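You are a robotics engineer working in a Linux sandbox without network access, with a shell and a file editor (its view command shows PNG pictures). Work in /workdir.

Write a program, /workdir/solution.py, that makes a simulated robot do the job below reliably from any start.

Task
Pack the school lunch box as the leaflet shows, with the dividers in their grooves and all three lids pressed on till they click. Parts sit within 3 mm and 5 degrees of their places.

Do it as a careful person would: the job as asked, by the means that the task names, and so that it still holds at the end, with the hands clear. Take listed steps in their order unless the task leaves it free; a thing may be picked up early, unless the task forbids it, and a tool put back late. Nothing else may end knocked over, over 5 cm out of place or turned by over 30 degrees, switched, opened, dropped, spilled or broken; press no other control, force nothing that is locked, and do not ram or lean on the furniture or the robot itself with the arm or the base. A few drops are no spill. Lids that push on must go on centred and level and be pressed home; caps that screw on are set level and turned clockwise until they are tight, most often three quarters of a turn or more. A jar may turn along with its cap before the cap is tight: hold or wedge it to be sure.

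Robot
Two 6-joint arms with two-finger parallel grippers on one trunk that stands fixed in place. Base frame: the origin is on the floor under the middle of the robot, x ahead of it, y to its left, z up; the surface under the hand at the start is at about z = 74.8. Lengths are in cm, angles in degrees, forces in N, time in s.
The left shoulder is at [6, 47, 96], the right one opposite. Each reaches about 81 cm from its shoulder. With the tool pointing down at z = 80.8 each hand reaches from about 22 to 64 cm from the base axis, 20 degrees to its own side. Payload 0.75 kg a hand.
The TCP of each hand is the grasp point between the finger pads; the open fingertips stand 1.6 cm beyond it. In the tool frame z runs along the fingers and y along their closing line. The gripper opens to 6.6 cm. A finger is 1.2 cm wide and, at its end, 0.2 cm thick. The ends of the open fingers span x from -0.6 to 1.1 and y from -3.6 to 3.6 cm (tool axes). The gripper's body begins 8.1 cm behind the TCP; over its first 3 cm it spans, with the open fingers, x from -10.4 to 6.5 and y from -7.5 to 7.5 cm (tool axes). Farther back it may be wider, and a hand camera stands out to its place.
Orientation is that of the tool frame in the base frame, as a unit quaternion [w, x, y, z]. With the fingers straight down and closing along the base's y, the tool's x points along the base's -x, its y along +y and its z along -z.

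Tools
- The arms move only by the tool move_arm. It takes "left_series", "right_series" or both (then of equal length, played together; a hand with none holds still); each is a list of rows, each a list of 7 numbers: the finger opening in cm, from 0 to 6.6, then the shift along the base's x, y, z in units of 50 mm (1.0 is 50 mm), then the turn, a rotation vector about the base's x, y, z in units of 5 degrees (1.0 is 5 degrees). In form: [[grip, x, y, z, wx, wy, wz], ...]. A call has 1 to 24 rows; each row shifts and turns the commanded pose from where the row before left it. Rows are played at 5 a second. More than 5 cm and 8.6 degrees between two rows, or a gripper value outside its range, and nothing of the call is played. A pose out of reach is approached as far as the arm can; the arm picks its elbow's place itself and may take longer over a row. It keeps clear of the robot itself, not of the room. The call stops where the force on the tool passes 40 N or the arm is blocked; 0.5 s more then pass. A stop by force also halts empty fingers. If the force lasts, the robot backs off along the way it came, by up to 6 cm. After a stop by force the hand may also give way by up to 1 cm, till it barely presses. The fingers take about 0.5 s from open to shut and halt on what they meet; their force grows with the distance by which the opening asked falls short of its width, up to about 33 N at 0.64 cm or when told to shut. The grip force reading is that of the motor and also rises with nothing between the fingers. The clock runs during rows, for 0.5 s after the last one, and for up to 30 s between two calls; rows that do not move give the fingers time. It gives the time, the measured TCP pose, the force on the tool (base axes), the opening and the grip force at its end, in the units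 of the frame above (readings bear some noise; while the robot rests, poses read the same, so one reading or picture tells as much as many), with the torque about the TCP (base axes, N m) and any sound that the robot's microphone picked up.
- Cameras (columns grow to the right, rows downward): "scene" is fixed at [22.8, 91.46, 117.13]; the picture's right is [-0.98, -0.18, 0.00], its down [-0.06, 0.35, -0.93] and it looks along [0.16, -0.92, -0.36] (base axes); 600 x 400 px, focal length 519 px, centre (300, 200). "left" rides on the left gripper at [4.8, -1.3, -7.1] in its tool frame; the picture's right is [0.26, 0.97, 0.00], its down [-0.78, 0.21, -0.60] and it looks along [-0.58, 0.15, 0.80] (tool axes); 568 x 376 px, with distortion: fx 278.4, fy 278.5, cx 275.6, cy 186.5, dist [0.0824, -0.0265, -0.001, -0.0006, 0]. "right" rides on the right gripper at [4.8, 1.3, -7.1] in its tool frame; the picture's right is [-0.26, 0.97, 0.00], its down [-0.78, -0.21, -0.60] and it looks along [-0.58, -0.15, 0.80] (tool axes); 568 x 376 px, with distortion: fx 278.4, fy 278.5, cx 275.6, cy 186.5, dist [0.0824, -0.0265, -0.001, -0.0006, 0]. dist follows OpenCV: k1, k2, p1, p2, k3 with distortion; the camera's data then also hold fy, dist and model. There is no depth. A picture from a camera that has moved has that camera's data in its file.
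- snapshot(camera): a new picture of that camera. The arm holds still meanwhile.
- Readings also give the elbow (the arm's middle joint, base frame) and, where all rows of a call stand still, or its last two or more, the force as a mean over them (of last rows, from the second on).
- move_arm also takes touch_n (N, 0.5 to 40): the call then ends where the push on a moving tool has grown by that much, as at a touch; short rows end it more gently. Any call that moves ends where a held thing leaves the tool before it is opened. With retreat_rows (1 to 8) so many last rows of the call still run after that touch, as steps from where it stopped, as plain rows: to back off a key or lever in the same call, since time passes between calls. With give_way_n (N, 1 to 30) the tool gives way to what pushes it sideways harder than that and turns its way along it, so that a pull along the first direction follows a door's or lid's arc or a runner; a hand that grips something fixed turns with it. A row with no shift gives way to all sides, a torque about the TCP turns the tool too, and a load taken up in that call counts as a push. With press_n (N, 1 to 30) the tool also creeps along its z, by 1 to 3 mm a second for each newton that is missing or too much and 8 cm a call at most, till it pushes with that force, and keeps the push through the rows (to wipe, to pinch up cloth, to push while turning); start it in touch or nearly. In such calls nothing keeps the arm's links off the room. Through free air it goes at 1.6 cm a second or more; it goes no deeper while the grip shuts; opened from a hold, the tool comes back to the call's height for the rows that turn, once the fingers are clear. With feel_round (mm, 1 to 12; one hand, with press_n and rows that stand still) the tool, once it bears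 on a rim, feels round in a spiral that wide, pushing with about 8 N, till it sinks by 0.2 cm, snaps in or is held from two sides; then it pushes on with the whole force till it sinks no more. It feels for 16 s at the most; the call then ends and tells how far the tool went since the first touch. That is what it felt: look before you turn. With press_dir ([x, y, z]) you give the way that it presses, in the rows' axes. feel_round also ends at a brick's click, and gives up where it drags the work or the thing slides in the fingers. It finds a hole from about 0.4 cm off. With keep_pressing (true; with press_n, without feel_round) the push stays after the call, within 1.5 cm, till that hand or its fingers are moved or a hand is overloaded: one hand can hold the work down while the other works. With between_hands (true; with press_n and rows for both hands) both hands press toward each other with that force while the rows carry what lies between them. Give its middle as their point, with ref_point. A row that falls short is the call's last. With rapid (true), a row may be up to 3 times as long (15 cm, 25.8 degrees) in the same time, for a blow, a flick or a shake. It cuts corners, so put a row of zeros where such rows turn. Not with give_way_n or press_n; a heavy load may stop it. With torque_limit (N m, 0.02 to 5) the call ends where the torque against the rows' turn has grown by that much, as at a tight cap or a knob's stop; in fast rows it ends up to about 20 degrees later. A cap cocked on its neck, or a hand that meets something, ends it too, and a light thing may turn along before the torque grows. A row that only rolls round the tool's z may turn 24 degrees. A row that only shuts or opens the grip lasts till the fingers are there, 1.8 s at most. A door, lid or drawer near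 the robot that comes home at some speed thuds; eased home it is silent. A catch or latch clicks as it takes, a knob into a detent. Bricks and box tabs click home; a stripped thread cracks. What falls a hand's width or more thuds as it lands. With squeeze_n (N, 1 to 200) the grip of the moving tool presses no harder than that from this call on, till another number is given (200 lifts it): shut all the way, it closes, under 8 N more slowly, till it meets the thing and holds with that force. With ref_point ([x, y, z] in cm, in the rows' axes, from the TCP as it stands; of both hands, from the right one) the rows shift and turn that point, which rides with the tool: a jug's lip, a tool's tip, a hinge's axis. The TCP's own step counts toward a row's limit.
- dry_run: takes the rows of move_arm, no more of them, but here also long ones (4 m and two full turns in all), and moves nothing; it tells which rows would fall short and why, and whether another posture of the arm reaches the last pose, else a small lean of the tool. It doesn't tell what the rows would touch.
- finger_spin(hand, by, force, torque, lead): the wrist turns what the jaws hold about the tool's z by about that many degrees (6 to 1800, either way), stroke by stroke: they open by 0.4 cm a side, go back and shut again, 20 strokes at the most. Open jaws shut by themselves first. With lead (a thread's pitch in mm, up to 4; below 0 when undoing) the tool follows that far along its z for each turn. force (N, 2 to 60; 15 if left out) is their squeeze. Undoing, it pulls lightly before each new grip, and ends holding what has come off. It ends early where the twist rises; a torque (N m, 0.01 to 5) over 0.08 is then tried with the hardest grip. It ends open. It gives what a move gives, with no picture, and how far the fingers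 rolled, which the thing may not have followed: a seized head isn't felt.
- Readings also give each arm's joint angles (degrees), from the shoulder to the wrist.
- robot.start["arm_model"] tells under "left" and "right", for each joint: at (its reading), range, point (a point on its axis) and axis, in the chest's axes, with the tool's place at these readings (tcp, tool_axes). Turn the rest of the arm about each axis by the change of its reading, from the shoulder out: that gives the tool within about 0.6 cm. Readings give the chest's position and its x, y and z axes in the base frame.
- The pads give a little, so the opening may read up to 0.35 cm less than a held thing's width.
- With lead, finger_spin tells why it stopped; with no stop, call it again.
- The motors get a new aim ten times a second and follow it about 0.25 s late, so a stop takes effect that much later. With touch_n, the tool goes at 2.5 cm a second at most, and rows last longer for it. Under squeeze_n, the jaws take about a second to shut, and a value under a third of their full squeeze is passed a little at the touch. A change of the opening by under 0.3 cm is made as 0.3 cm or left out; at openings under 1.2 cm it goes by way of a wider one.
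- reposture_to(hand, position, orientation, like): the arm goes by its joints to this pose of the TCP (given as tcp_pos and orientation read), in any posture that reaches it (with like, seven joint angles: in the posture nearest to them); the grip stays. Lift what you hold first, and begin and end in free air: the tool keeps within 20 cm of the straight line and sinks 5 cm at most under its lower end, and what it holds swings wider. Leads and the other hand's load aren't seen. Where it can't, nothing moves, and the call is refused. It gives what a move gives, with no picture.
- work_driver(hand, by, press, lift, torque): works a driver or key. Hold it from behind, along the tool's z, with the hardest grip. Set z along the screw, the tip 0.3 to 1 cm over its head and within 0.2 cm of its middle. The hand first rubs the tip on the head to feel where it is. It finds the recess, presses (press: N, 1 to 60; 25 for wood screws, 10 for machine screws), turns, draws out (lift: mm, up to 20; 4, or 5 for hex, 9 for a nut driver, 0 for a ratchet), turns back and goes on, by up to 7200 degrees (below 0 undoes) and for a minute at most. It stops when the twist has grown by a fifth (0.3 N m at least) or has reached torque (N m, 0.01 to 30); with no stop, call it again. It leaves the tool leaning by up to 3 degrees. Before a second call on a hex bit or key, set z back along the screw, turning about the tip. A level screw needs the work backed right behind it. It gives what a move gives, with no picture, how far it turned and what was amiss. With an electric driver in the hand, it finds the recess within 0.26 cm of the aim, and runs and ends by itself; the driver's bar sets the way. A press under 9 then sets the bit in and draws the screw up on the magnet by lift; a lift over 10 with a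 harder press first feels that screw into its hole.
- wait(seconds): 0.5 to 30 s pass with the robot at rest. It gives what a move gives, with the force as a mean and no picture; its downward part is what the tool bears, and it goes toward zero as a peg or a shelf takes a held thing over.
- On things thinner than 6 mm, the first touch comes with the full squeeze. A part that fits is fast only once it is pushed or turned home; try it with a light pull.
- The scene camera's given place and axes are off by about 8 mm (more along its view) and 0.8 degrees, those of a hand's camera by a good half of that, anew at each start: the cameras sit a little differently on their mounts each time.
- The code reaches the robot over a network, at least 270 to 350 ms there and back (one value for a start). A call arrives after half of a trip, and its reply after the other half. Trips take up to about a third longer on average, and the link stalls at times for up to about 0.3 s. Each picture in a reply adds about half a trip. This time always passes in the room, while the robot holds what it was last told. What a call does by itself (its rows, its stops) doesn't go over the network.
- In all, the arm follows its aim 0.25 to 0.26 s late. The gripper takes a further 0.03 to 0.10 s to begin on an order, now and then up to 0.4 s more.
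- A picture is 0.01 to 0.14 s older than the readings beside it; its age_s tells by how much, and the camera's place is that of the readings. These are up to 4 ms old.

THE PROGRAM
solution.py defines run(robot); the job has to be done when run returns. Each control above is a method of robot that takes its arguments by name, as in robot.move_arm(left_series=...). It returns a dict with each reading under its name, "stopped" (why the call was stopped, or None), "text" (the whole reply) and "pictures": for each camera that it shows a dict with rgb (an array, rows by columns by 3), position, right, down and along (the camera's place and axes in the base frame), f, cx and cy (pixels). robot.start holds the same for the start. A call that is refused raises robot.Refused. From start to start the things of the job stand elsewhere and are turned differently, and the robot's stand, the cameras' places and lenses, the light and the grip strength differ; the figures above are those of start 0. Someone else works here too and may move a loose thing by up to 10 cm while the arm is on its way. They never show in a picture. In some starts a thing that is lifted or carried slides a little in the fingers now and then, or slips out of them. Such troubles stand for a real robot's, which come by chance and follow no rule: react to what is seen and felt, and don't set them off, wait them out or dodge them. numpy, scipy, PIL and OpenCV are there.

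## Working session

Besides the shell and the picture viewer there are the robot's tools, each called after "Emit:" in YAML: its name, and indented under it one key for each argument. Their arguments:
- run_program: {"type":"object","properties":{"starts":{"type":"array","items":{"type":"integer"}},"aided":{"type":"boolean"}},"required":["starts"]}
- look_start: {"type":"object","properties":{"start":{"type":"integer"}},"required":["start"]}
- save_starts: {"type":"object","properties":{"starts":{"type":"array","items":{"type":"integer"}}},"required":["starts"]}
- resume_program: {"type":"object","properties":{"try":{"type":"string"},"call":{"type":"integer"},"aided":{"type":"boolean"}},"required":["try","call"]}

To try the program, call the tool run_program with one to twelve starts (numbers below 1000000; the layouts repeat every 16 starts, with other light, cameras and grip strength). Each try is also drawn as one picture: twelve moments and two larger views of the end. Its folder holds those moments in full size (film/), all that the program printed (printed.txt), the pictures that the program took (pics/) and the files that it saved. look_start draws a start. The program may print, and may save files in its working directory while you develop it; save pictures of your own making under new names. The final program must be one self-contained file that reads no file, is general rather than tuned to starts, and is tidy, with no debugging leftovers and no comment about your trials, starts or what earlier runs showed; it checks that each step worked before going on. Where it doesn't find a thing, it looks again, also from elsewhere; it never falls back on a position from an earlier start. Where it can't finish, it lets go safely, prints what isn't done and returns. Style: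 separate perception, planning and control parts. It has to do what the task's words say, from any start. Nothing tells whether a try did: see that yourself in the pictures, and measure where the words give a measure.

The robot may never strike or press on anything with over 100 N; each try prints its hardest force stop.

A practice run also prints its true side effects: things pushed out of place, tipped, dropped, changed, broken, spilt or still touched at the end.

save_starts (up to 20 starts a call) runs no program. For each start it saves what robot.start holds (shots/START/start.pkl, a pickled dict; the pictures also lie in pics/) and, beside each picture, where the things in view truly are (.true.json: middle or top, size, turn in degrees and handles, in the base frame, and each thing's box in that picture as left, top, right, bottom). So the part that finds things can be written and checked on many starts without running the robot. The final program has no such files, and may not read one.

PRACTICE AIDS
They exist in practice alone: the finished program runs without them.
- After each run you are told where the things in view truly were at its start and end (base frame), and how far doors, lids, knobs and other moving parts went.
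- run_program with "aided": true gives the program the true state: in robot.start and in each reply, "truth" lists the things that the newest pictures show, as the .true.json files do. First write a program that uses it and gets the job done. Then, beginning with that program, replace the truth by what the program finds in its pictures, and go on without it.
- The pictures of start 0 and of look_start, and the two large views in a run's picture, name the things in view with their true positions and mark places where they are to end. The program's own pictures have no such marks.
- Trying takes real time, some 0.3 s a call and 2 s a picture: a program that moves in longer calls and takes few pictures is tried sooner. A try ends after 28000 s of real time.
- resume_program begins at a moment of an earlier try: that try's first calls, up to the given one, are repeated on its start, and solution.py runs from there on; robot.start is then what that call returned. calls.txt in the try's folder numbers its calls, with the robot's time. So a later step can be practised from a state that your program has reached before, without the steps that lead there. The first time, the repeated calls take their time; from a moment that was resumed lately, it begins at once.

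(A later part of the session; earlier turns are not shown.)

```bash
cd /workdir && wc src/*.py dev/*.py && cat dev/x4.py dev/trace.py dev/build.sh
```

```text
   166    825   5850 src/a_geometry.py
   112    631   4712 src/b_kinematics.py
   152    706   6232 src/c_belief.py
   190   1211   9929 src/d_pictures.py
   101    731   5290 src/e_things.py
   292   1888  16127 src/f_scene.py
   279   1694  13554 src/g_planning.py
   128    746   6685 src/h_control.py
   391   2126  19244 src/i_skills.py
    20     59   1235 dev/an.py
    52    175   2877 dev/base0.py
    29     65   1470 dev/cam.py
   139    753   8213 dev/core1.py
    73    184   3991 dev/fit0.py
    23     66   1202 dev/kin0.py
   118    423   7996 dev/lab.py
    16     79   1101 dev/mont.py
    35     98   1986 dev/t1.py
    11     35    818 dev/t10.py
     6     14    432 dev/t11.py
    57    215   4278 dev/t12.py
    10     34    738 dev/t13.py
    72    233   3977 dev/t2.py
    32    119   2086 dev/t3.py
    43    146   2979 dev/t4.py
    15     43    961 dev/t5.py
    36    129   2451 dev/t6.py
    33     99   1474 dev/t7.py
    33     94   1728 dev/t8.py
    21     61   1144 dev/t9.py
    91    371   5846 dev/trace.py
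    37    120   1942 dev/x1.py
    38    159   2768 dev/x2.py
    36    136   2620 dev/x3.py
    26    105   1839 dev/x4.py
  2913  14573 155775 total
def work(robot):
    plan=[(LONG_DIVIDER,0,3.6,0,0),(LONG_DIVIDER,0,-3.6,0,180),(SHORT_DIVIDER,0,7.125,0,90),(SHORT_DIVIDER,0,-7.125,0,90),(FREEZER_BLOCK,0,0,0,0),
          (SANDWICH,3.5,0,1.55,0),(SANDWICH,-3.5,0,1.55,0),(PURPLE_POT,3.83,7.13,0,0),(YELLOW_POT,-3.83,7.13,0,0),(PURPLE_LID,0,0,4.3,0),(YELLOW_LID,0,0,4.3,0),
          (MUFFIN,3.83,-7.13,0,0),(SATSUMA,-3.83,-7.13,0,0),(BOX_LID,0,0,3.9,90)]
    sc=Scene([p[0] for p in plan]); M=Mover(robot,sc); S=Surveyor(M); H=Handler(M); S.begin()
    for t in sc.parts: note(t.kind.name,t.sightings,TR.rel(t))
    H.drag(flat_pose(sc.box.place[0]-10.5,sc.box.place[1]-3,TABLE))
    for t,(kind,x,y,z,yaw) in zip(sc.parts,plan):
        base={PURPLE_LID:sc.parts[7],YELLOW_LID:sc.parts[8]}.get(kind,sc.box)
        goal=Goal(base,flat_pose(x,y,z+(BOX_FLOOR if base is sc.box and kind is not BOX_LID else 0),yaw))
        try:
            for _ in range(3):
                g=plan_grasp(sc,t,t.pose,goal.pose,without=[base] if kind in(PURPLE_LID,YELLOW_LID) else [])
                if g is None: raise Trouble('no grasp')
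                if H.take(t,g): break
            arm=M.arms[g.side]; goal=Goal(base,goal.local@g.last_turn)
            if kind in(LONG_DIVIDER,SHORT_DIVIDER): H.slot_in(arm,goal)
            else: H.set_down(arm,goal,max(TABLE+5.2-goal.pose[2,3],1.5 if kind is not BOX_LID else 2.5))
            H.inspect(t)
            if kind in(PURPLE_LID,YELLOW_LID,BOX_LID): H.press(t,Z*kind.height,(8,14,20,26,32,37)); H.inspect(t)
        except Trouble as e:
            note('TROUBLE',e)
            for arm in M.arms.values():
                if arm.hand.held: sc.belief.attach(arm.hand.held,None); arm.hand.held=None; arm.set_grip(arm.hand.opening+1.3 if arm.hand.opening<5 else 6.6)
    for arm in M.arms.values(): M.park(arm)
def run(robot): run_traced(robot,work)


# ---------------------------------------------------------------- development tracing
import pickle, time, traceback
np.set_printoptions(precision=2, suppress=True, linewidth=200)
class Trace:
    NAMES={'lunch box':'teal lunch box','sandwich':'sandwich quarter','purple pot':'purple snack pot','yellow pot':'yellow snack pot','muffin':'chocolate muffin','box lid':'lunch box lid'}
    def __init__(s): s.f=open('notes.txt','w'); s.truth={}; s.log=[]; s.t=0; s.calls=0; s.depth=0; s.t0=time.time(); s.npic=0; s.scene=None
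    def note(s,*a): print(f'{s.calls:4d} {s.t:5.0f}'+' '*s.depth,*a,file=s.f); s.f.flush()
    def take(s,r):
        names={t['name'] for t in r.get('truth',[])}
        for n in names: s.truth[n]=[t for t in r['truth'] if t['name']==n]
    def true(s,thing):
        ts=s.truth.get(s.NAMES.get(thing.kind.name,thing.kind.name))
        return min(ts,key=lambda t:np.linalg.norm(np.array(t['centre'])-thing.middle)) if ts else None
    def rel(s,thing):
        t=s.true(thing); b=s.true(s.scene.box)
        if not t or not b: return ''
        B=flat_pose(*b['centre'][:2],74.8,b['yaw']+90)
        if thing is s.scene.box: return f"true {t['centre'][:2]} {t['yaw']+90:.0f} est {thing.place[:2]} {yaw_of(thing.pose):.1f}"
        L=inverse(s.scene.box.pose)@thing.pose
        return f"true {apply(inverse(B),t['centre'])} foot {t['foot_top_z'][0]-74.8:.1f} y{t['yaw']:.0f} t{t['tilt']} est {apply(inverse(s.scene.box.pose),thing.middle)} y{yaw_of(L):.1f} t{tilt_of(L):.1f}"
TR=Trace(); note=TR.note
class Spy:
    def __init__(s,robot): s.r=robot; s.start=robot.start; s.Refused=robot.Refused; TR.take(robot.start)
    def __getattr__(s,name):
        def call(**kw):
            r=getattr(s.r,name)(**kw); TR.calls+=name!='snapshot'; TR.t=r.get('t',TR.t); TR.take(r)
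            if name=='snapshot': TR.npic+=1
            else:
                x=[l for l in r['text'].split('\n') if not l.startswith(('t:','left_','right_','chest','stops so')) and l.strip()]
                if x: note('REPLY',' | '.join(x)[:330])
            return r
        return call
def short(v):
    if isinstance(v,Thing): return v.kind.name
    if isinstance(v,(Arm,Hand)): return v.side
    if isinstance(v,Grasp): y,l=yaw_and_lean(v.hold); return f'<{v.side} c{v.cost:.1f} at{v.hold[:2,3]} y{y:.0f} l{-l[1]:.0f} t{yaw_of(v.first_turn):.0f},{yaw_of(v.last_turn):.0f}>'
    if isinstance(v,Goal): return f'goal{v.local[:3,3]}'
    if isinstance(v,np.ndarray) and v.shape==(4,4): return f'P{v[:3,3]}'
    if isinstance(v,(list,tuple)): return '['+','.join(short(x) for x in v[:6])+']'
    if isinstance(v,(Scene,View)): return ''
    return str(v)[:60]
def traced(owner,name,after=None,head=True):
    f=owner[name] if isinstance(owner,dict) else getattr(owner,name); skip=0 if isinstance(owner,dict) else 1
    def g(*a,**k):
        if head: note(name,*[short(x) for x in a[skip:]]); TR.depth+=1
        try: r=f(*a,**k)
        except Exception as e:
            if head: TR.depth-=1; note('!!',name,repr(e)[:200])
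            raise
        if head: TR.depth-=1
        if after: after(r,*a,**k)
        return r
    if isinstance(owner,dict): owner[name]=g
    else: setattr(owner,name,g)
def _view(r,s,arm):
    sc=s.scene; TR.scene=sc
    TR.log.append(dict(side=arm.side,call=TR.calls,c={**s.last_picture,'rgb':cv2.imencode('.png',np.asarray(s.last_picture['rgb']))[1]},cam=arm.hand.camera.pose,
        tools={k:(h.tool.pose,h.opening) for k,h in sc.hands.items()},things=[(t.kind.name,t.pose,t.sightings) for t in sc.things],truth=dict(TR.truth)))
traced(Mover,'view',_view,False)
_fits=[]
def _fit(r,*a,**k): _fits.append(r)
traced(View,'fit',_fit,False)
def _track(r,s,view,thing):
    f=_fits[-1] if len(_fits)==1 else max(_fits[-2:],key=lambda f:f.matched); n=len(_fits); _fits.clear()
    if r is False or (r is None and f.expected>=20 and f.visible>=.2) or (r and s.holder(thing)):
        note(f'  #{len(TR.log)-1}',TR.log[-1]['side'][0],thing.kind.name,r,f'{f.matched}/{f.expected} v{f.visible:.2f}',TR.rel(thing) if r else '')
traced(Scene,'track',_track,False)
def _adopt(r,s,view,thing,c): _fits.clear(); note(f'  #{len(TR.log)-1} adopt',thing.kind.name,f'm{c[0]:.2f}',thing.place,f'y{yaw_of(thing.pose):.0f} t{tilt_of(thing.pose):.0f}',(TR.true(thing) or {}).get('centre',''))
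traced(Scene,'adopt',_adopt,False)
traced(Scene,'locate_fingers',lambda r,s,h,p:note('fingers',r,step_of(inverse(camera_mount(h.side))@h.camera.local)),False)
def _go(r,s,target,*a,**k):
    e=(s.pose-target)[:3,3]
    if np.abs(e).max()>.3: note('  go',s.side,'err',e,s.reply[s.side+'_ft_force'])
traced(Arm,'go',_go,False)
traced(Arm,'set_grip',lambda r,s,w,*a,**k:note('  grip',s.side,w,'->',s.hand.opening,s.reply[s.side+'_finger_force']) if w==0 else None,False)
traced(Arm,'push',lambda r,s,f:note('  push',f,s.pose[:3,3]),False)
traced(Arm,'anchor')
for n in ('take','set_down','slot_in','drag'): traced(Handler,n)
traced(Handler,'press',lambda r,s,t,*a:note('pressed',r,TR.rel(t)))
traced(Handler,'servo',lambda r,*a:note('  servo',r),False)
traced(Handler,'let_go',lambda r,s,arm,goal,fall:note('  let go, fall %.2f'%fall),False)
traced(Handler,'inspect',lambda r,s,*ts:[note('inspect',t.kind.name,k,TR.rel(t)) for t,k in zip(ts,r)],False)
traced(Surveyor,'calibrate',lambda r,s,arm:note('offsets',arm.hand.flange.offsets,TR.rel(s.scene.box)))
traced(Surveyor,'look_around',lambda r,s,ts,*a,**k:note('found',r,f'edge {s.scene.near_edge():.1f}',np.array(s.scene.table_edges),[(t.kind.name,t.sightings) for t in ts if t.sightings<2]))
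def run_traced(robot,work):
    try: work(Spy(robot))
    except Exception: note(traceback.format_exc()); print(traceback.format_exc()[-600:])
    finally:
        note('END real',round(time.time()-TR.t0),'cpu',round(time.process_time()),'pictures',TR.npic); pickle.dump(TR.log,open('log.pkl','wb'))
#!/bin/bash
cd /workdir
cat src/*.py dev/trace.py "$@" > solution.py && python3 -m py_compile solution.py && rm -rf __pycache__
```

```bash
cd /workdir && sed -i "s/if not l.startswith(('t:','left_','right_','chest','stops so')) and l.strip()/if not l.startswith(('t:','left_','right_','chest','stops so','left joints allow','right joints allow')) and l.strip()/" dev/trace.py && tail -n +300 runs/010_start5/notes.txt | sed -E 's/(left|right) joints allow a turn about the tool.s z of: \[[^]]*\]//g' | grep -vE 'REPLY[ |]*$' | cut -c1-220
```

```text
 160   590    grip right 0 -> 5.36 19.4
 161   592    go right err [-0.12 -0.13 -0.66] [11.4, 4.2, -2.5]
 161   592    #105 r freezer block True 168/183 v0.59 true [ 19.3 -22.4   3.3] foot 2.4 y3 t1 est [ 19.46 -22.65   2.83] y-87.9 t0.8
 161   592 set_down right goal[0.   0.   0.33] 5.104814882737855
 162   596    go right err [-0.25 -0.11 -0.3 ] [8.1, 1.5, -1.3]
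 167   616    #107 r freezer block True 180/181 v0.59 true [-0.3  0.1  9.1] foot 8.3 y-90 t0 est [-0.1   0.02  8.93] y179.7 t0.3
 168   619    #108 r freezer block True 182/183 v0.59 true [-0.1  0.   6.4] foot 5.6 y-90 t0 est [-0.08 -0.02  6.21] y179.9 t0.1
 168   619    #109 l freezer block True 46/46 v0.53 true [-0.1  0.   6.4] foot 5.6 y-90 t0 est [-0.09  0.01  6.3 ] y179.9 t0.2
 168   619    servo [ 0.09 -0.01  0.1  -0.09 -0.18 -0.08]
 171   628    let go, fall 5.10
 176   647 inspect freezer block 2.0 true [-0.1  0.   1.2] foot 0.4 y-90 t0 est [0.43 0.04 1.16] y180.0 t0.1
 176   647 take sandwich <right c5.8 at[0.2 0. ] y0 l15 t0,0>
 179   658    #113 r yellow pot lid False 22/49 v1.00 
 181   664    grip right 0 -> 4.74 2.3
 182   667    #114 r sandwich True 94/134 v0.71 true [ -1.9 -39.8   4.8] foot 3.4 y-88 t1 est [ -1.89 -39.85   4.13] y2.1 t0.8
 182   667 set_down right goal[3.5  0.   1.88] 3.5606700814782926
 186   682    #116 r sandwich True 95/134 v0.71 true [ 3.1  0.2 10.5] foot 9.1 y-90 t0 est [3.53 0.08 9.8 ] y0.0 t0.3
 187   686    #117 r sandwich True 97/139 v0.71 true [3.1 0.  7.1] foot 5.7 y-90 t0 est [ 3.41 -0.19  6.46] y-0.1 t0.3
 187   686    #118 l sandwich True 23/25 v0.45 true [3.1 0.  7.1] foot 5.7 y-90 t0 est [ 3.21 -0.26  7.11] y-0.0 t0.1
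 188   689    #119 r sandwich True 106/156 v0.79 true [3.4 0.2 6.9] foot 5.5 y-89 t0 est [ 3.5  -0.06  6.86] y0.0 t0.6
 188   689    #120 l sandwich True 26/27 v0.48 true [3.4 0.2 6.9] foot 5.5 y-89 t0 est [ 3.5  -0.07  6.88] y0.1 t0.5
 188   689    servo [ 0.01 -0.07  0.09 -0.16 -0.48  0.07]
 189   693    #121 r sandwich True 104/156 v0.79 true [3.3 0.4 5.1] foot 3.7 y-89 t0 est [3.43 0.01 5.02] y0.1 t0.1
 190   696    #123 r sandwich True 103/156 v0.79 true [3.4 0.3 5.3] foot 3.8 y-90 t0 est [ 3.53 -0.06  5.19] y0.0 t0.3
 190   696    servo [ 0.03 -0.06 -0.16 -0.15 -0.28  0.04]
 193   704    go right err [-0.01 -0.05 -0.43] [7.2, 11.1, -1.7]
 194   706    let go, fall 1.63
 196   715   #125 l sandwich None 15/29 v0.43 
 198   724 inspect sandwich 1.0 true [3.5 0.3 3.4] foot 2.0 y-90 t0 est [3.65 0.36 3.34] y-0.6 t0.1
 198   724 take sandwich <right c3.3 at[0.29 0.  ] y0 l10 t0,0>
 203   740    grip right 0 -> 4.71 2.4
 204   743    #129 r sandwich True 103/144 v0.79 true [ -5.8 -16.3   4.7] foot 3.3 y-8 t0 est [ -5.94 -16.19   4.56] y81.3 t2.1
 204   743 set_down right goal[-3.5   0.    1.88] 3.5885671591741897
 208   757    #130 l sandwich True 17/22 v0.40 true [-3.6 -0.2 10. ] foot 8.5 y-90 t2 est [-3.57 -0.07  9.7 ] y-0.2 t0.9
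 208   757    #131 r sandwich True 98/148 v0.82 true [-3.6 -0.2 10. ] foot 8.5 y-90 t2 est [-3.6  -0.01  9.83] y-0.1 t1.1
 209   761    #132 r sandwich True 106/141 v0.82 true [-3.5 -0.1  7. ] foot 5.4 y-90 t3 est [-3.36 -0.13  6.31] y0.2 t2.4
 209   761    #133 l sandwich True 29/33 v0.63 true [-3.5 -0.1  7. ] foot 5.4 y-90 t3 est [-3.13 -0.2   6.75] y0.5 t2.1
 210   765    #134 r sandwich True 104/141 v0.82 true [-3.9  0.1  6.8] foot 5.3 y-90 t1 est [-3.72  0.04  6.14] y-0.3 t0.1
 210   765    #135 l sandwich True 29/35 v0.65 true [-3.9  0.1  6.8] foot 5.3 y-90 t1 est [-3.51  0.03  6.57] y-0.1 t1.5
 210   765    servo [ 0.03  0.03 -0.24  0.13 -1.5  -0.05]
 211   770    #136 r sandwich True 79/131 v0.82 true [-4.   0.2  4.7] foot 3.2 y-90 t2 est [-3.09  0.08  4.11] y-0.2 t0.7
 212   773    #138 r sandwich True 94/132 v0.83 true [-4.4 -0.1  4.8] foot 3.3 y-90 t1 est [-3.51 -0.15  4.2 ] y-0.3 t0.8
 213   776    #140 r sandwich True 81/132 v0.82 true [-4.4   0.18  4.9 ] foot 3.4 y-89 t0 est [-3.67 -0.02  4.29] y0.0 t0.2
 214   780    #142 r sandwich True 79/132 v0.82 true [-4.3   0.08  5.1 ] foot 3.7 y-89 t1 est [-3.58 -0.02  4.55] y0.1 t0.2
 214   780    servo [-0.07 -0.05  0.07 -0.21  0.04  0.06]
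 218   790    let go, fall 0.75
 220   799   #144 l sandwich None 18/37 v0.54 
 222   807 inspect sandwich 1.0 true [-4.3   0.08  3.4 ] foot 2.0 y-90 t0 est [-4.05  0.19  3.11] y-0.3 t0.3
 222   807 take purple pot <right c3.5 at[-0.2  0. ] y0 l35 t15,60>
 227   822    grip right 0 -> 5.33 20.4
 228   825    #148 r purple pot True 127/139 v0.96 true [ 10.78 -18.69   5.9 ] foot 3.3 y-88 t1 est [ 10.85 -18.64   5.47] y15.2 t0.2
 228   825 set_down right goal[3.83 7.13 0.33] 5.128193465110726
 232   838    #149 l purple pot True 26/26 v0.48 true [ 3.82  7.03 11.  ] foot 8.5 y-43 t1 est [ 3.77  6.88 10.8 ] y59.8 t0.5
 232   838    #150 r purple pot True 126/140 v0.97 true [ 3.82  7.03 11.  ] foot 8.5 y-43 t1 est [ 3.75  6.96 10.92] y59.9 t0.5
 233   842    #151 r purple pot True 129/140 v0.97 true [4.03 7.13 8.2 ] foot 5.7 y-43 t0 est [3.93 7.11 8.13] y60.1 t0.2
 233   842    #152 l purple pot True 38/38 v0.68 true [4.03 7.13 8.3 ] foot 5.7 y-43 t0 est [3.9  7.09 8.16] y60.1 t0.2
 233   842    servo [ 0.   -0.09  0.21 -0.17 -0.04  0.07]
 234   846    #153 r purple pot True 77/112 v0.79 true [3.83 7.23 3.9 ] foot 1.4 y-43 t0 est [3.8  7.11 3.86] y60.3 t0.2
 234   846    #154 l purple pot True 29/30 v0.54 true [3.93 7.23 3.9 ] foot 1.4 y-43 t0 est [3.83 7.12 3.88] y60.3 t0.2
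 235   850    #155 r purple pot True 71/108 v0.75 true [3.93 7.23 3.6 ] foot 1.1 y-43 t0 est [3.87 7.17 3.62] y60.2 t0.2
 235   850    #156 l purple pot True 28/29 v0.53 true [3.93 7.23 3.6 ] foot 1.1 y-43 t0 est [3.86 7.16 3.62] y60.2 t0.3
 235   850    servo [ 0.05 -0.02 -0.04 -0.22 -0.16  0.18]
 239   860    let go, fall 0.33
 243   878   #158 r freezer block None 1/30 v0.24 
 243   878   #158 r sandwich None 37/68 v0.91 
 243   878 inspect purple pot 2.0 true [3.93 7.23 2.9 ] foot 0.4 y-43 t0 est [3.88 7.2  2.86] y60.2 t0.1
 243   878 take yellow pot <right c2.0 at[-0.11  0.  ] y0 l30 t45,60>
 248   893    grip right 0 -> 5.18 20.0
 249   896    #161 r yellow pot True 125/146 v1.01 true [ 10.8  -28.49   5.8 ] foot 3.2 y-88 t0 est [ 11.11 -28.45   5.37] y45.2 t0.4
 249   896 set_down right goal[-3.83  7.13  0.33] 5.160013881652986
 253   911    #162 l yellow pot True 27/35 v0.62 true [-3.88  7.07 11.1 ] foot 8.5 y-73 t1 est [-3.8   7.16 10.81] y59.8 t0.2
 253   911    #163 r yellow pot True 129/146 v1.01 true [-3.88  7.07 11.1 ] foot 8.5 y-73 t1 est [-3.87  7.16 10.79] y59.9 t0.2
 254   914    #164 r yellow pot True 131/148 v1.02 true [-3.88  7.07  8.1 ] foot 5.6 y-73 t1 est [-3.81  7.1   7.91] y59.7 t0.2
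 254   914    #165 l yellow pot True 38/38 v0.69 true [-3.88  7.07  8.1 ] foot 5.6 y-73 t1 est [-3.9   7.05  8.04] y59.7 t0.2
 254   914    servo [-0.1   0.03  0.05  0.19 -0.13 -0.3 ]
 255   919    #166 r yellow pot True 94/118 v0.82 true [-3.68  7.17  3.7 ] foot 1.2 y-73 t1 est [-3.73  7.19  3.6 ] y60.1 t0.3
 255   919    #167 l yellow pot True 22/28 v0.51 true [-3.68  7.17  3.7 ] foot 1.2 y-73 t1 est [-3.76  7.2   3.66] y60.0 t0.4
 256   922    #168 r yellow pot True 86/112 v0.78 true [-3.78  7.17  3.4 ] foot 0.9 y-73 t0 est [-3.89  7.15  3.4 ] y60.1 t0.1
 256   922    #169 l yellow pot True 20/30 v0.54 true [-3.78  7.17  3.4 ] foot 0.9 y-73 t0 est [-3.9   7.13  3.44] y60.1 t0.1
 256   922    servo [-0.03  0.06  0.   -0.05 -0.06  0.12]
 260   934    let go, fall 0.10
 264   951 inspect yellow pot 2.0 true [-3.67  7.27  2.9 ] foot 0.4 y-73 t0 est [-3.75  7.24  3.  ] y59.7 t0.6
 264   951 take purple pot lid <right c4.0 at[-0.29  0.  ] y0 l35 t30,0>
 267   962    #173 r purple pot lid False 30/100 v0.80 
 267   962    #173 r yellow pot lid None 28/113 v1.00 
 267   962 !! take Lost("the purple pot lid isn't where it was")
 267   962 TROUBLE the purple pot lid isn't where it was
 267   962 take yellow pot lid <right c2.4 at[-0.19  0.  ] y0 l30 t45,0>
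 270   969    #174 r purple pot lid None 32/66 v1.00 
 271   973 take yellow pot lid <right c2.2 at[-0.19  0.  ] y0 l30 t-15,0>
 274   982    #176 r purple pot lid None 33/61 v1.00 
 277   991    grip right 0 -> 5.55 20.0
 278   994    #178 r yellow pot lid True 115/115 v0.92 true [ 11.13 -38.3    3.9 ] foot 3.3 y-88 t0 est [ 11.32 -38.25   3.67] y-14.8 t0.4
 278   994 set_down right goal[0.  0.  4.3] 1.5
 282  1008    #179 l yellow pot lid True 21/22 v0.47 true [-3.57  7.46  9.1 ] foot 8.5 y-13 t1 est [-3.58  7.33  9.07] y59.5 t0.6
 282  1008    #180 r yellow pot lid True 103/115 v0.92 true [-3.57  7.46  9.1 ] foot 8.5 y-13 t1 est [-3.63  7.34  9.03] y59.6 t0.8
 283  1012    #181 r yellow pot lid True 110/115 v0.91 true [-3.67  7.37  7.  ] foot 6.4 y-13 t1 est [-3.72  7.24  6.96] y59.5 t0.7
 283  1012    #182 l yellow pot lid True 31/32 v0.68 true [-3.67  7.37  7.  ] foot 6.4 y-13 t1 est [-3.75  7.27  6.98] y59.4 t0.7
 283  1012    servo [ 0.07 -0.03  0.07 -0.2   0.08 -0.33]
 284  1016    #183 r yellow pot lid True 76/115 v0.91 true [-3.57  7.26  5.9 ] foot 5.2 y-13 t1 est [-3.68  7.22  5.86] y59.6 t1.2
 284  1016    #184 l yellow pot lid True 28/31 v0.66 true [-3.57  7.26  5.9 ] foot 5.2 y-13 t1 est [-3.7   7.22  5.87] y59.6 t1.2
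 284  1016    servo [ 0.05 -0.09 -0.04 -0.38 -0.35 -0.2 ]
 287  1024    let go, fall 0.00
 291  1042   #186 r freezer block None 0/33 v0.35 
 291  1042   #186 r sandwich None 20/28 v0.45 
 291  1042 inspect yellow pot lid 1.0 true [-3.57  7.36  5.5 ] foot 4.9 y-13 t0 est [-3.69  7.25  5.52] y59.7 t0.8
 291  1042 press yellow pot lid [0.  0.  1.2] [8,14,20,26,32,37]
 292  1044    grip left 0 -> 0.0 15.5
 295  1055    #187 l long divider None 18/27 v0.28 
 299  1064    push 8 [32.99  8.51 82.22]
 301  1067    push 14 [32.99  8.52 82.21]
 302  1070  REPLY  | heard: snap
 303  1071    push 20 [32.87  8.69 82.15]
 305  1075    push 26 [32.79  8.81 82.07]
 306  1077  REPLY  | stopped in row 7 (left hand): the force on the tool passed its limit at 40 N (the readings are from after the stop); the commanded pose is now the measured one
 307  1078    push 32 [32.8   8.84 82.1 ]
 308  1080    go left err [ 0.07 -0.07  0.82] [-4.1, 6.0, -3.8]
 308  1080  anchor P[32.94  7.96 85.99]
 310  1083 pressed False true [-3.67  7.47  5.4 ] foot 4.8 y-13 t0 est [-3.72  7.26  5.56] y59.8 t0.5
 313  1094   #189 r freezer block None 0/34 v0.36 
 313  1094   #189 r sandwich None 21/29 v0.47 
 313  1094 inspect yellow pot lid 2.0 true [-3.67  7.47  5.4 ] foot 4.8 y-13 t0 est [-3.78  7.43  5.46] y59.8 t1.1
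 313  1094 take muffin <right c1.6 at[0.2 0. ] y0 l15 t30,60>
 318  1112    grip right 0 -> 4.9 2.8
 319  1115    #192 r muffin True 82/109 v0.79 true [  3.62 -33.27   5.7 ] foot 3.4 y-87 t0 est [  3.96 -33.15   5.4 ] y31.0 t0.3
 319  1115 set_down right goal[ 3.83 -7.13  0.33] 5.235203770873696
 322  1126    #193 l muffin True 30/32 v0.73 true [ 3.67 -7.47 10.9 ] foot 8.5 y-58 t0 est [ 3.77 -7.38 10.75] y60.1 t0.2
 322  1126    #194 r muffin True 75/112 v0.81 true [ 3.67 -7.47 10.9 ] foot 8.5 y-58 t0 est [ 3.72 -7.38 10.73] y60.3 t0.3
 323  1130    #195 r muffin True 74/110 v0.80 true [ 3.68 -7.17  8.1 ] foot 5.7 y-58 t0 est [ 3.82 -7.05  7.92] y60.3 t0.2
 323  1130    #196 l muffin True 26/31 v0.71 true [ 3.68 -7.17  8.1 ] foot 5.7 y-58 t0 est [ 3.83 -7.08  8.  ] y60.3 t0.2
 323  1130    servo [ 0.05  0.02  0.11 -0.17 -0.14  0.32]
 324  1135    #197 r muffin None 74/107 v0.78 
 324  1135    #197 r long divider None 33/71 v0.29 
 325  1138    #199 r muffin True 76/106 v0.78 true [ 3.47 -7.36  3.7 ] foot 1.3 y-58 t0 est [ 3.83 -7.05  3.41] y60.1 t4.1
 325  1138    #199 r long divider None 40/80 v0.33 
 326  1142    #201 r muffin True 77/105 v0.77 true [ 3.47 -7.36  4.  ] foot 1.4 y-58 t4 est [ 3.81 -7.14  3.69] y60.0 t0.6
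 326  1142    #201 r long divider None 44/86 v0.37 
 326  1142    servo [ 0.01 -0.01 -0.09  0.08 -0.59 -0.06]
 330  1153    let go, fall 0.61
 332  1160   #203 l sandwich None 43/72 v0.95 
 334  1169 inspect muffin 2.0 true [ 3.2 -7.5  2.7] foot 0.4 y-59 t0 est [ 3.32 -7.48  2.77] y60.0 t1.0
 334  1169 take satsuma <right c3.1 at[0.45 0.  ] y0 l-0 t30,45>
 339  1188    grip right 0 -> 5.15 4.4
 340  1190    #207 r satsuma True 98/135 v1.00 true [ -7.8 -31.9   4.4] foot 1.2 y155 t22 est [ -8.25 -31.87   4.7 ] y28.4 t11.8
 340  1190 set_down right goal[-3.83 -7.13  0.33] 5.256561766660738
 344  1205    #208 l satsuma True 23/28 v0.68 true [-3.7 -7.1  9.9] foot 7.3 y174 t12 est [-3.84 -7.13 10.19] y45.0 t0.3
 344  1205    #209 r satsuma True 103/130 v0.97 true [-3.7 -7.1  9.9] foot 7.3 y174 t12 est [-3.69 -7.18 10.08] y45.2 t0.9
 345  1208    #210 r satsuma True 113/132 v0.98 true [-3.9 -7.   7.5] foot 5.0 y174 t12 est [-3.84 -7.08  7.72] y44.8 t0.4
 345  1208    #211 l satsuma True 25/27 v0.66 true [-3.9 -7.   7.5] foot 5.0 y174 t12 est [-3.84 -7.07  7.73] y44.8 t0.4
 345  1208    servo [ 0.05  0.06  0.07  0.07 -0.37 -0.18]
 346  1213    #212 r satsuma True 110/132 v0.98 true [-3.8 -7.   4.6] foot 2.0 y174 t12 est [-3.78 -7.05  4.77] y44.8 t0.3
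 346  1213    #212 r sandwich None 14/50 v0.42 
 347  1216    #214 r satsuma True 110/132 v0.98 true [-3.9 -7.1  4.4] foot 1.9 y174 t11 est [-3.86 -7.15  4.66] y45.1 t0.1
 347  1216    #214 r sandwich None 10/37 v0.31 
 347  1216    servo [-0.03  0.02 -0.06  0.04  0.03  0.15]
 351  1227    let go, fall 1.82
 355  1244 inspect satsuma 2.0 true [-3.2 -7.1  2.4] foot 0.4 y174 t0 est [-3.29 -7.09  2.69] y45.2 t0.1
 355  1244 take box lid <left c1.1 at[0.05 0.  ] y0 l20 t180,180>
 360  1258    grip left 0 -> 1.55 20.4
 361  1261    go left err [-0.12  0.09 -0.46] [12.9, -1.4, -3.4]
 361  1261    #220 l box lid True 144/166 v0.45 true [15.4 32.2  5.3] foot 2.7 y-90 t0 est [15.36 32.13  5.21] y-90.7 t1.3
 361  1261 set_down left goal[0.  0.  3.9] 2.5
 362  1264    go left err [-0.03  0.01 -0.3 ] [13.6, -1.2, -2.7]
 366  1279    #221 r box lid True 134/158 v0.93 true [ 0.3  0.1 11. ] foot 8.4 y-90 t1 est [ 0.03  0.07 10.96] y-90.2 t0.4
 366  1279    #222 l box lid True 133/163 v0.48 true [ 0.3  0.1 11.1] foot 8.4 y-90 t1 est [ 0.05  0.19 11.05] y-90.2 t0.4
 367  1282    #223 l box lid True 130/165 v0.43 true [0.1 0.  9. ] foot 6.3 y-89 t1 est [-0.11  0.1   8.97] y-89.9 t0.3
 367  1282    #224 r box lid True 153/168 v0.99 true [0.1 0.  9. ] foot 6.3 y-89 t1 est [-0.11  0.06  8.96] y-89.9 t0.3
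 367  1282    servo [-0.04 -0.12  0.06 -0.02 -0.33  0.11]
 368  1286    #225 l box lid True 133/166 v0.45 true [ 0.2 -0.1  7.2] foot 4.6 y-89 t1 est [-0.02 -0.03  7.21] y-89.7 t0.5
 368  1286    #226 r box lid True 112/175 v1.04 true [ 0.2 -0.1  7.2] foot 4.6 y-89 t1 est [-0.02 -0.04  7.23] y-89.7 t0.6
 369  1290    #227 l box lid True 140/166 v0.44 true [ 0.2 -0.1  7.2] foot 4.6 y-89 t1 est [ 0.01 -0.06  7.21] y-89.9 t0.4
 369  1290    #228 r box lid True 104/175 v1.04 true [ 0.2 -0.1  7.2] foot 4.6 y-89 t1 est [ 0.01 -0.06  7.21] y-89.8 t0.5
 370  1293    #229 l box lid True 142/166 v0.44 true [ 0.2 -0.1  7.2] foot 4.6 y-89 t0 est [ 0.03 -0.08  7.14] y-89.8 t0.5
 370  1293    #230 r box lid True 115/176 v1.04 true [ 0.2 -0.1  7.2] foot 4.6 y-89 t0 est [ 0.04 -0.07  7.13] y-89.8 t0.6
 371  1296    #231 l box lid True 142/166 v0.44 true [0.2 0.  7.1] foot 4.6 y-89 t0 est [ 0.   -0.03  7.08] y-89.9 t0.5
 371  1296    #232 r box lid True 120/178 v1.05 true [0.2 0.  7.1] foot 4.6 y-89 t0 est [ 0.01 -0.03  7.08] y-89.9 t0.6
 371  1296    servo [ 0.05  0.01  0.18  0.01 -0.56  0.12]
 372  1300    go left err [ 0.09 -0.13  0.48] [0.6, -0.1, 2.4]
 374  1304    go left err [-0.06  0.1  -0.57] [2.2, -2.9, -2.1]
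 374  1304    let go, fall 0.00
 377  1316 inspect box lid 2.0 true [0.3 0.  6.7] foot 3.8 y-90 t2 est [0.13 0.04 6.66] y-90.2 t2.2
 377  1316 press box lid [0. 0. 5.] [8,14,20,26,32,37]
 378  1318    grip left 0 -> 0.0 15.7
 385  1337    push 8 [36.97  1.42 85.47]
 387  1340  REPLY  | heard: snap
 387  1340    push 14 [36.94  1.48 85.44]
 389  1344    push 20 [36.89  1.51 85.34]
 390  1346  REPLY  | stopped in row 7 (left hand): the force on the tool passed its limit at 40 N (the readings are from after the stop); the commanded pose is now the measured one
 391  1348    push 26 [36.91  1.43 85.56]
 392  1350    go left err [ 0.24 -0.43  0.82] [3.6, -6.2, -1.0]
 392  1350  anchor P[37.19  0.13 90.03]
 394  1353 pressed False true [0.  0.  6.4] foot 3.9 y-90 t0 est [0.14 0.05 6.63] y-90.1 t2.5
 397  1364 inspect box lid 2.0 true [0.  0.  6.4] foot 3.9 y-90 t0 est [-0.21  0.21  6.44] y-90.4 t0.3
 398  1369 END real 1284 cpu 69 pictures 238
```

```bash
cd /workdir && cat src/a_geometry.py src/b_kinematics.py src/c_belief.py
```

```text
"""Pack the school lunch box as its leaflet shows.

Lengths are in cm, angles in degrees, forces in N. A pose is a 4 x 4 matrix.
The file has five parts: geometry, the arms' kinematics, perception, planning
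and control; the job itself comes last.
"""
import functools
import itertools

import cv2
import numpy as np
from scipy.spatial import ConvexHull

# =============================================================================
# Geometry
# =============================================================================
DEG = np.pi / 180
X, Y, Z = np.eye(3)


def turn(vector):
    """Rotation matrix of a rotation vector in degrees."""
    return cv2.Rodrigues(np.asarray(vector, float) * DEG)[0]


def turn_vector(rotation):
    """Rotation vector, in degrees, of a rotation matrix."""
    r = rotation
    v = np.array([r[2, 1] - r[1, 2], r[0, 2] - r[2, 0], r[1, 0] - r[0, 1]]) / 2
    sine, cosine = np.linalg.norm(v), (np.trace(r) - 1) / 2
    if sine < 1e-7 and cosine < 0:
        return cv2.Rodrigues(np.ascontiguousarray(r))[0].ravel() / DEG
    return v / DEG * (np.arctan2(sine, cosine) / sine if sine > 1e-12 else 1.0)


def pose(position=(0, 0, 0), rotation=None):
    result = np.eye(4)
    result[:3, 3] = position
    if rotation is not None:
        result[:3, :3] = rotation
    return result


def flat_pose(x, y, z, yaw=0.0):
    return pose((x, y, z), turn(Z * yaw))


def inverse(t):
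    return pose(-t[:3, :3].T @ t[:3, 3], t[:3, :3].T)


def apply(t, points):
    return np.asarray(points, float) @ t[:3, :3].T + t[:3, 3]


def nudge(step):
    """The pose of a six-vector: a shift and a rotation vector."""
    return pose(step[:3], turn(step[3:]))


def step_of(t):
    """The inverse of nudge."""
    return np.r_[t[:3, 3], turn_vector(t[:3, :3])]


def shifted(t, shift):
    return pose(t[:3, 3] + shift, t[:3, :3])


def between(a, b, share):
    """The pose that share of the way from a to b."""
    rotation = turn(share * turn_vector(b[:3, :3] @ a[:3, :3].T)) @ a[:3, :3]
    return pose(a[:3, 3] + share * (b[:3, 3] - a[:3, 3]), rotation)


def gap(a, b):
    """Distance and angle between two poses."""
    step = step_of(inverse(a) @ b)
    return np.linalg.norm(step[:3]), np.linalg.norm(step[3:])


def yaw_of(t):
    return np.arctan2(t[1, 0], t[0, 0]) / DEG


def tilt_of(t):
    return np.arccos(np.clip(t[2, 2], -1, 1)) / DEG


def wrap(angle, period=360.0):
    return (angle + period / 2) % period - period / 2


def quaternion_matrix(q):
    w, x, y, z = np.asarray(q, float) / np.linalg.norm(q)
    return np.array([
        [1 - 2 * (y * y + z * z), 2 * (x * y - w * z), 2 * (x * z + w * y)],
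        [2 * (x * y + w * z), 1 - 2 * (x * x + z * z), 2 * (y * z - w * x)],
        [2 * (x * z - w * y), 2 * (y * z + w * x), 1 - 2 * (x * x + y * y)]])


class Solid:
    """A convex body, given by its corners."""

    def __init__(self, *corner_sets):
        hull = ConvexHull(np.vstack(corner_sets))
        self.corners = hull.points[hull.vertices]
        self.planes = np.unique(np.round(hull.equations, 3), axis=0)
        self.middle = (self.corners.min(0) + self.corners.max(0)) / 2
        self.radius = np.linalg.norm(self.corners - self.middle, axis=1).max()
        self.ridges = {(min(a, b), max(a, b)) for face in hull.simplices for a, b in zip(face, np.roll(face, 1))}
        self.points = hull.points

    def wire(self, spacing=0.4):
        """Close points along the edges."""
        ends = [self.points[[a, b]] for a, b in self.ridges]
        points = np.vstack([np.linspace(a, b, int(np.linalg.norm(b - a) / spacing) + 2) for a, b in ends])
        return points[np.unique(np.round(points / spacing * 1.5), axis=0, return_index=True)[1]]

    def distance(self, points):
        """How far outside points lie at least; below zero, how deep inside."""
        return (points @ self.planes[:, :3].T + self.planes[:, 3]).max(-1)

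    def entry(self, origin, directions):
        """Where rays enter, in lengths of their direction; inf for a miss."""
        result = np.full(directions.shape[:-1], np.inf)
        toward = self.middle - origin
        near = (directions @ toward) ** 2 > (toward @ toward - self.radius ** 2) * (directions ** 2).sum(-1)
        if near.any():
            speed = directions[near] @ self.planes[:, :3].T
            room = -(self.planes[:, :3] @ origin + self.planes[:, 3])
            at = room / np.where(np.abs(speed) < 1e-9, 1e-9, speed)
            enter = np.where(speed < -1e-9, at, 0.0).max(-1)
            leave = np.where(speed >= -1e-9, at, np.inf).min(-1)
            result[near] = np.where(np.maximum(enter, 0) < leave, enter, np.inf)
        return result


def ring(radius, z, count=40):
    angle = np.arange(count) * 2 * np.pi / count
    return np.c_[radius * np.cos(angle), radius * np.sin(angle), np.full(count, z)]


def oblong(half_x, half_y, z, radius=0.0):
    """A level rectangle about the z axis, with rounded corners."""
    points = []
    for quarter, (sx, sy) in enumerate([(1, 1), (-1, 1), (-1, -1), (1, -1)]):
        angle = (quarter * 90 + np.linspace(0, 90, 4 if radius else 1)) * DEG
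        points += [(sx * (half_x - radius) + radius * np.cos(a),
                    sy * (half_y - radius) + radius * np.sin(a), z) for a in angle]
    return np.array(points)


def block(xs, ys, zs):
    return Solid(list(itertools.product(xs, ys, zs)))


def lathe(*profile):
    """A convex solid of revolution from (radius, z) pairs."""
    return Solid(*[ring(radius, z) for radius, z in profile])


def slab(half_x, half_y, bottom, top, radius=0.0, bevel=0.0):
    """A level plate with rounded corners and bevelled edges."""
    layers = [(bevel, bottom), (0, bottom + bevel), (0, top - bevel), (bevel, top)]
    return Solid(*[oblong(half_x - inset, half_y - inset, z, max(radius - inset, 0)) for inset, z in layers])


# =============================================================================
# Kinematics
# =============================================================================
SIDES = ("left", "right")
SHOULDERS = {"left": np.array([6.0, 47.0, 96.0]), "right": np.array([6.0, -47.0, 96.0])}
UPPER_ARM, UPPER_ARM_BEND, FOREARM, HAND = 30.594, 11.31, 30.0, 19.99
JOINT_RANGES = np.array([[-175, 175], [-104, 70], [2, 178], [-175, 175], [-105, 126], [-175, 175]])
DOWN = np.diag([-1.0, 1.0, -1.0])
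OPEN = 6.6


def about_y(angle):
    c, s = np.cos(angle * DEG), np.sin(angle * DEG)
    return np.array([[c, 0, s], [0, 1, 0], [-s, 0, c]])


def about_z(angle):
    c, s = np.cos(angle * DEG), np.sin(angle * DEG)
    return np.array([[c, -s, 0], [s, c, 0], [0, 0, 1]])


def leaning(yaw, lean):
    """The tool pointing down, leaning forward about its level closing line."""
    return about_z(yaw) @ about_y(-lean) @ DOWN


def chain(side, joints):
    """The tool's pose, and each joint's point and axis."""
    waist = about_z(joints[0])
    forearm = waist @ about_y(joints[1] + joints[2])
    rolled = forearm @ about_z(joints[3])
    hand = rolled @ about_y(joints[4]) @ about_z(joints[5])
    shoulder = SHOULDERS[side]
    elbow = shoulder + (waist @ about_y(joints[1] + UPPER_ARM_BEND))[:, 2] * UPPER_ARM
    wrist = elbow + forearm[:, 2] * FOREARM
    points = np.array([shoulder, shoulder, elbow, wrist, wrist, wrist])
    axes = np.array([Z, waist[:, 1], waist[:, 1], forearm[:, 2], rolled[:, 1], hand[:, 2]])
    return pose(wrist + hand[:, 2] * HAND, hand), points, axes


def tool_at(side, joints):
    return chain(side, joints)[0]


def wrist_of(tool):
    return tool[:3, 3] - tool[:3, 2] * HAND


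def stretch(side, tool):
    """The distance from shoulder to wrist."""
    return np.linalg.norm(wrist_of(tool) - SHOULDERS[side])


def joints_for(side, tool):
    """The joint angles, elbow up, that put the tool at a pose."""
    x, y, z = wrist_of(tool) - SHOULDERS[side]
    cosine = (x * x + y * y + z * z - UPPER_ARM ** 2 - FOREARM ** 2) / (2 * UPPER_ARM * FOREARM)
    bend = np.arccos(np.clip(cosine, -1, 1))
    waist = np.arctan2(y, x) / DEG
    upper = (np.arctan2(np.hypot(x, y), z)
             - np.arctan2(FOREARM * np.sin(bend), UPPER_ARM + FOREARM * np.cos(bend))) / DEG
    rest = (about_z(waist) @ about_y(upper + bend / DEG)).T @ tool[:3, :3]
    return np.array([waist, upper - UPPER_ARM_BEND, bend / DEG + UPPER_ARM_BEND,
                     np.arctan2(rest[1, 2], rest[0, 2]) / DEG,
                     np.arccos(np.clip(rest[2, 2], -1, 1)) / DEG,
                     np.arctan2(rest[2, 1], -rest[2, 0]) / DEG])


def lever_arms(side, joints, point):
    """How far a point that rides with the tool moves for a degree of each joint."""
    _, points, axes = chain(side, joints)
    return np.cross(axes, point - points).T * DEG


def within_range(joints, margin=8.0):
    """Whether joint angles keep off their stops, and the wrist off its dead centre."""
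    inside = (joints > JOINT_RANGES[:, 0] + margin) & (joints < JOINT_RANGES[:, 1] - margin)
    return inside.all() and joints[4] > margin


def yaw_and_lean(tool):
    """The tool's turn about the vertical, and the rotation vector of its lean after that turn."""
    rotation = tool[:3, :3] @ DOWN
    axis = np.cross(rotation[2], Z)
    lean = axis / (np.linalg.norm(axis) + 1e-12) * tilt_of(rotation)
    return yaw_of(rotation @ turn(-lean)), lean


def line(start, goal):
    """Close poses on the straight way from one pose to another."""
    distance, angle = gap(start, goal)
    return [between(start, goal, share) for share in np.linspace(0, 1, int(max(distance, angle / 3)) + 2)]


def sweep(side, start, goal):
    """Close poses along which the wrist goes straight and the hand turns the way its joints allow."""
    (yaw, lean), (last_yaw, last_lean) = yaw_and_lean(start), yaw_and_lean(goal)
    short = wrap(last_yaw - yaw)
    for swing in (short, short - np.copysign(360, short)):
        count = int(max(gap(start, goal)[0] / 1.5, abs(swing) / 4, np.linalg.norm(last_lean - lean) / 3)) + 2
        path = []
        for share in np.linspace(0, 1, count):
            rotation = about_z(yaw + share * swing) @ turn(lean + share * (last_lean - lean)) @ DOWN
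            position = (1 - share) * wrist_of(start) + share * wrist_of(goal) + HAND * rotation[:, 2]
            position[2] = (1 - share) * start[2, 3] + share * goal[2, 3]
            path.append(pose(position, rotation))
        joints = np.array([joints_for(side, tool) for tool in path])
        if np.abs(np.diff(joints, axis=0)).max() < 60 and all(within_range(q, 5.0) for q in joints[1:-1]):
            return path
    return None


# =============================================================================
# Perception: what is believed about the arms and the things
# =============================================================================
def carry_step(source, target):
    """The matrix that restates a small step of one pose as a step of another."""
    relative = inverse(target) @ source
    rotation = relative[:3, :3]
    result = np.zeros((6, 6))
    result[:3, :3] = result[3:, 3:] = rotation
    result[:3, 3:] = np.cross(relative[:3, 3], rotation.T).T * DEG
    return result


class Belief:
    """An extended Kalman filter over a tree of frames, six numbers to each."""

    def __init__(self):
        self.frames = []
        self.covariance = np.zeros((0, 0))

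    def add(self, frame, sigmas):
        size = len(self.covariance)
        self.frames.append(frame)
        self.covariance = np.pad(self.covariance, (0, 6))
        self.covariance[size:, size:] = np.diag(np.square(sigmas))
        return slice(size, size + 6)

    def doubt(self, frame, sigmas):
        """The frame may have moved by about that much along and about its own axes."""
        self.covariance[frame.slot, frame.slot] += np.diag(np.square(sigmas))

    def reset(self, frame, parent, local, sigmas):
        """Forget all about a frame and begin anew."""
        self.covariance[frame.slot] = self.covariance[:, frame.slot] = 0
        frame.parent, frame.local = parent, local
        self.doubt(frame, sigmas)

    def fade(self, frame, keep, sigmas):
        """Let a frame's local pose decay toward none at all."""
        frame.local = nudge(keep * step_of(frame.local))
        self.covariance[frame.slot] *= keep
        self.covariance[:, frame.slot] *= keep
        self.doubt(frame, np.sqrt(1 - keep ** 2) * np.asarray(sigmas))

    def attach(self, frame, parent):
        """From now on the frame rides with that parent; None is the room."""
        at = frame.pose
        rows = frame.sensitivity(at) - (parent.sensitivity(at) if parent else 0)
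        self.covariance[frame.slot] = rows @ self.covariance
        self.covariance[:, frame.slot] = self.covariance @ rows.T
        frame.parent, frame.local = parent, inverse(parent.pose) @ at if parent else at

    def relative(self, frame, viewer):
        """How the state's errors move a frame as seen from another, or in the room."""
        at = frame.pose
        return frame.sensitivity(at) - (viewer.sensitivity(at) if viewer else 0)

    def spread(self, frame, viewer=None):
        rows = self.relative(frame, viewer)
        return rows @ self.covariance @ rows.T

    def surprise(self, rows, misfit, noise):
        return misfit @ np.linalg.solve(rows @ self.covariance @ rows.T + noise, misfit)

    def update(self, rows, misfit, noise):
        shared = self.covariance @ rows.T
        gain = np.linalg.solve(rows @ shared + noise, shared.T).T
        step = gain @ misfit
        covariance = self.covariance - gain @ shared.T
        self.covariance = (covariance + covariance.T) / 2 + np.diag((0.03 * step) ** 2)
        for frame in self.frames:
            frame.correct(step[frame.slot])


class Frame:
    """An uncertain pose, relative to a parent frame or to the room."""

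    def __init__(self, belief, parent, local, sigmas):
        self.belief, self.parent, self.local = belief, parent, local
        self.slot = belief.add(self, sigmas)

    @property
    def pose(self):
        return self.parent.pose @ self.local if self.parent else self.local

    def sensitivity(self, at):
        """How the state's errors move a pose that rides with this frame."""
        rows = self.parent.sensitivity(at) if self.parent else np.zeros((6, len(self.belief.covariance)))
        rows[:, self.slot] += carry_step(self.pose, at)
        return rows

    def correct(self, step):
        self.local = self.local @ nudge(step)


class Flange:
    """The frame at an arm's end: its joints' readings are off by unknown angles."""

    def __init__(self, belief, side):
        self.belief, self.side = belief, side
        self.readings, self.offsets = np.zeros(6), np.zeros(6)
        self.slot = belief.add(self, [0.9, 0.7, 0.7, 2.5, 2.0, 4.0])

    @property
    def pose(self):
        return tool_at(self.side, self.readings + self.offsets)

    def sensitivity(self, at):
        _, points, axes = chain(self.side, self.readings + self.offsets)
        rows = np.zeros((6, len(self.belief.covariance)))
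        rows[:3, self.slot] = at[:3, :3].T @ np.cross(axes, at[:3, 3] - points).T * DEG
        rows[3:, self.slot] = at[:3, :3].T @ axes.T
        return rows

    def correct(self, step):
        self.offsets = self.offsets + step


def camera_mount(side):
    """The hand camera's nominal pose in the tool frame."""
    sign = 1 if side == "left" else -1
    right, along = np.array([0.2565 * sign, 0.9665, 0.0]), np.array([-0.5762, 0.153 * sign, 0.8028])
    along /= np.linalg.norm(along)
    right = (right - along * (right @ along)) / np.linalg.norm(right)
    return pose([4.8, -1.3 * sign, -7.05], np.stack([right, np.cross(along, right), along], 1))


class Hand:
    """Where a hand's fingers and camera truly are, given its arm's readings."""
    FLEX = [0.07, 0.07, 0.07, 0.12, 0.12, 0.12]

    def __init__(self, belief, side):
        self.belief, self.side = belief, side
        self.flange = Flange(belief, side)
        self.flex = Frame(belief, self.flange, np.eye(4), self.FLEX)
        self.tool = Frame(belief, self.flex, np.eye(4), [0.1, 0.1, 0.15, 0.2, 0.2, 0.2])
        self.camera = Frame(belief, self.tool, camera_mount(side), [0.35, 0.35, 0.5, 0.4, 0.4, 0.4])
        self.opening = OPEN
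        self.held = None

    def read(self, readings):
        """Take in the joint angles as the motors report them."""
        travel = np.linalg.norm(readings - self.flange.readings)
        self.belief.fade(self.flex, np.exp(-travel / 60), self.FLEX)
        self.flange.readings = readings

    def readings_for(self, tool):
        """What the joints will read when the tool truly is at a pose."""
        flange = tool @ inverse(self.flex.local @ self.tool.local)
        return joints_for(self.side, flange) - self.flange.offsets
```

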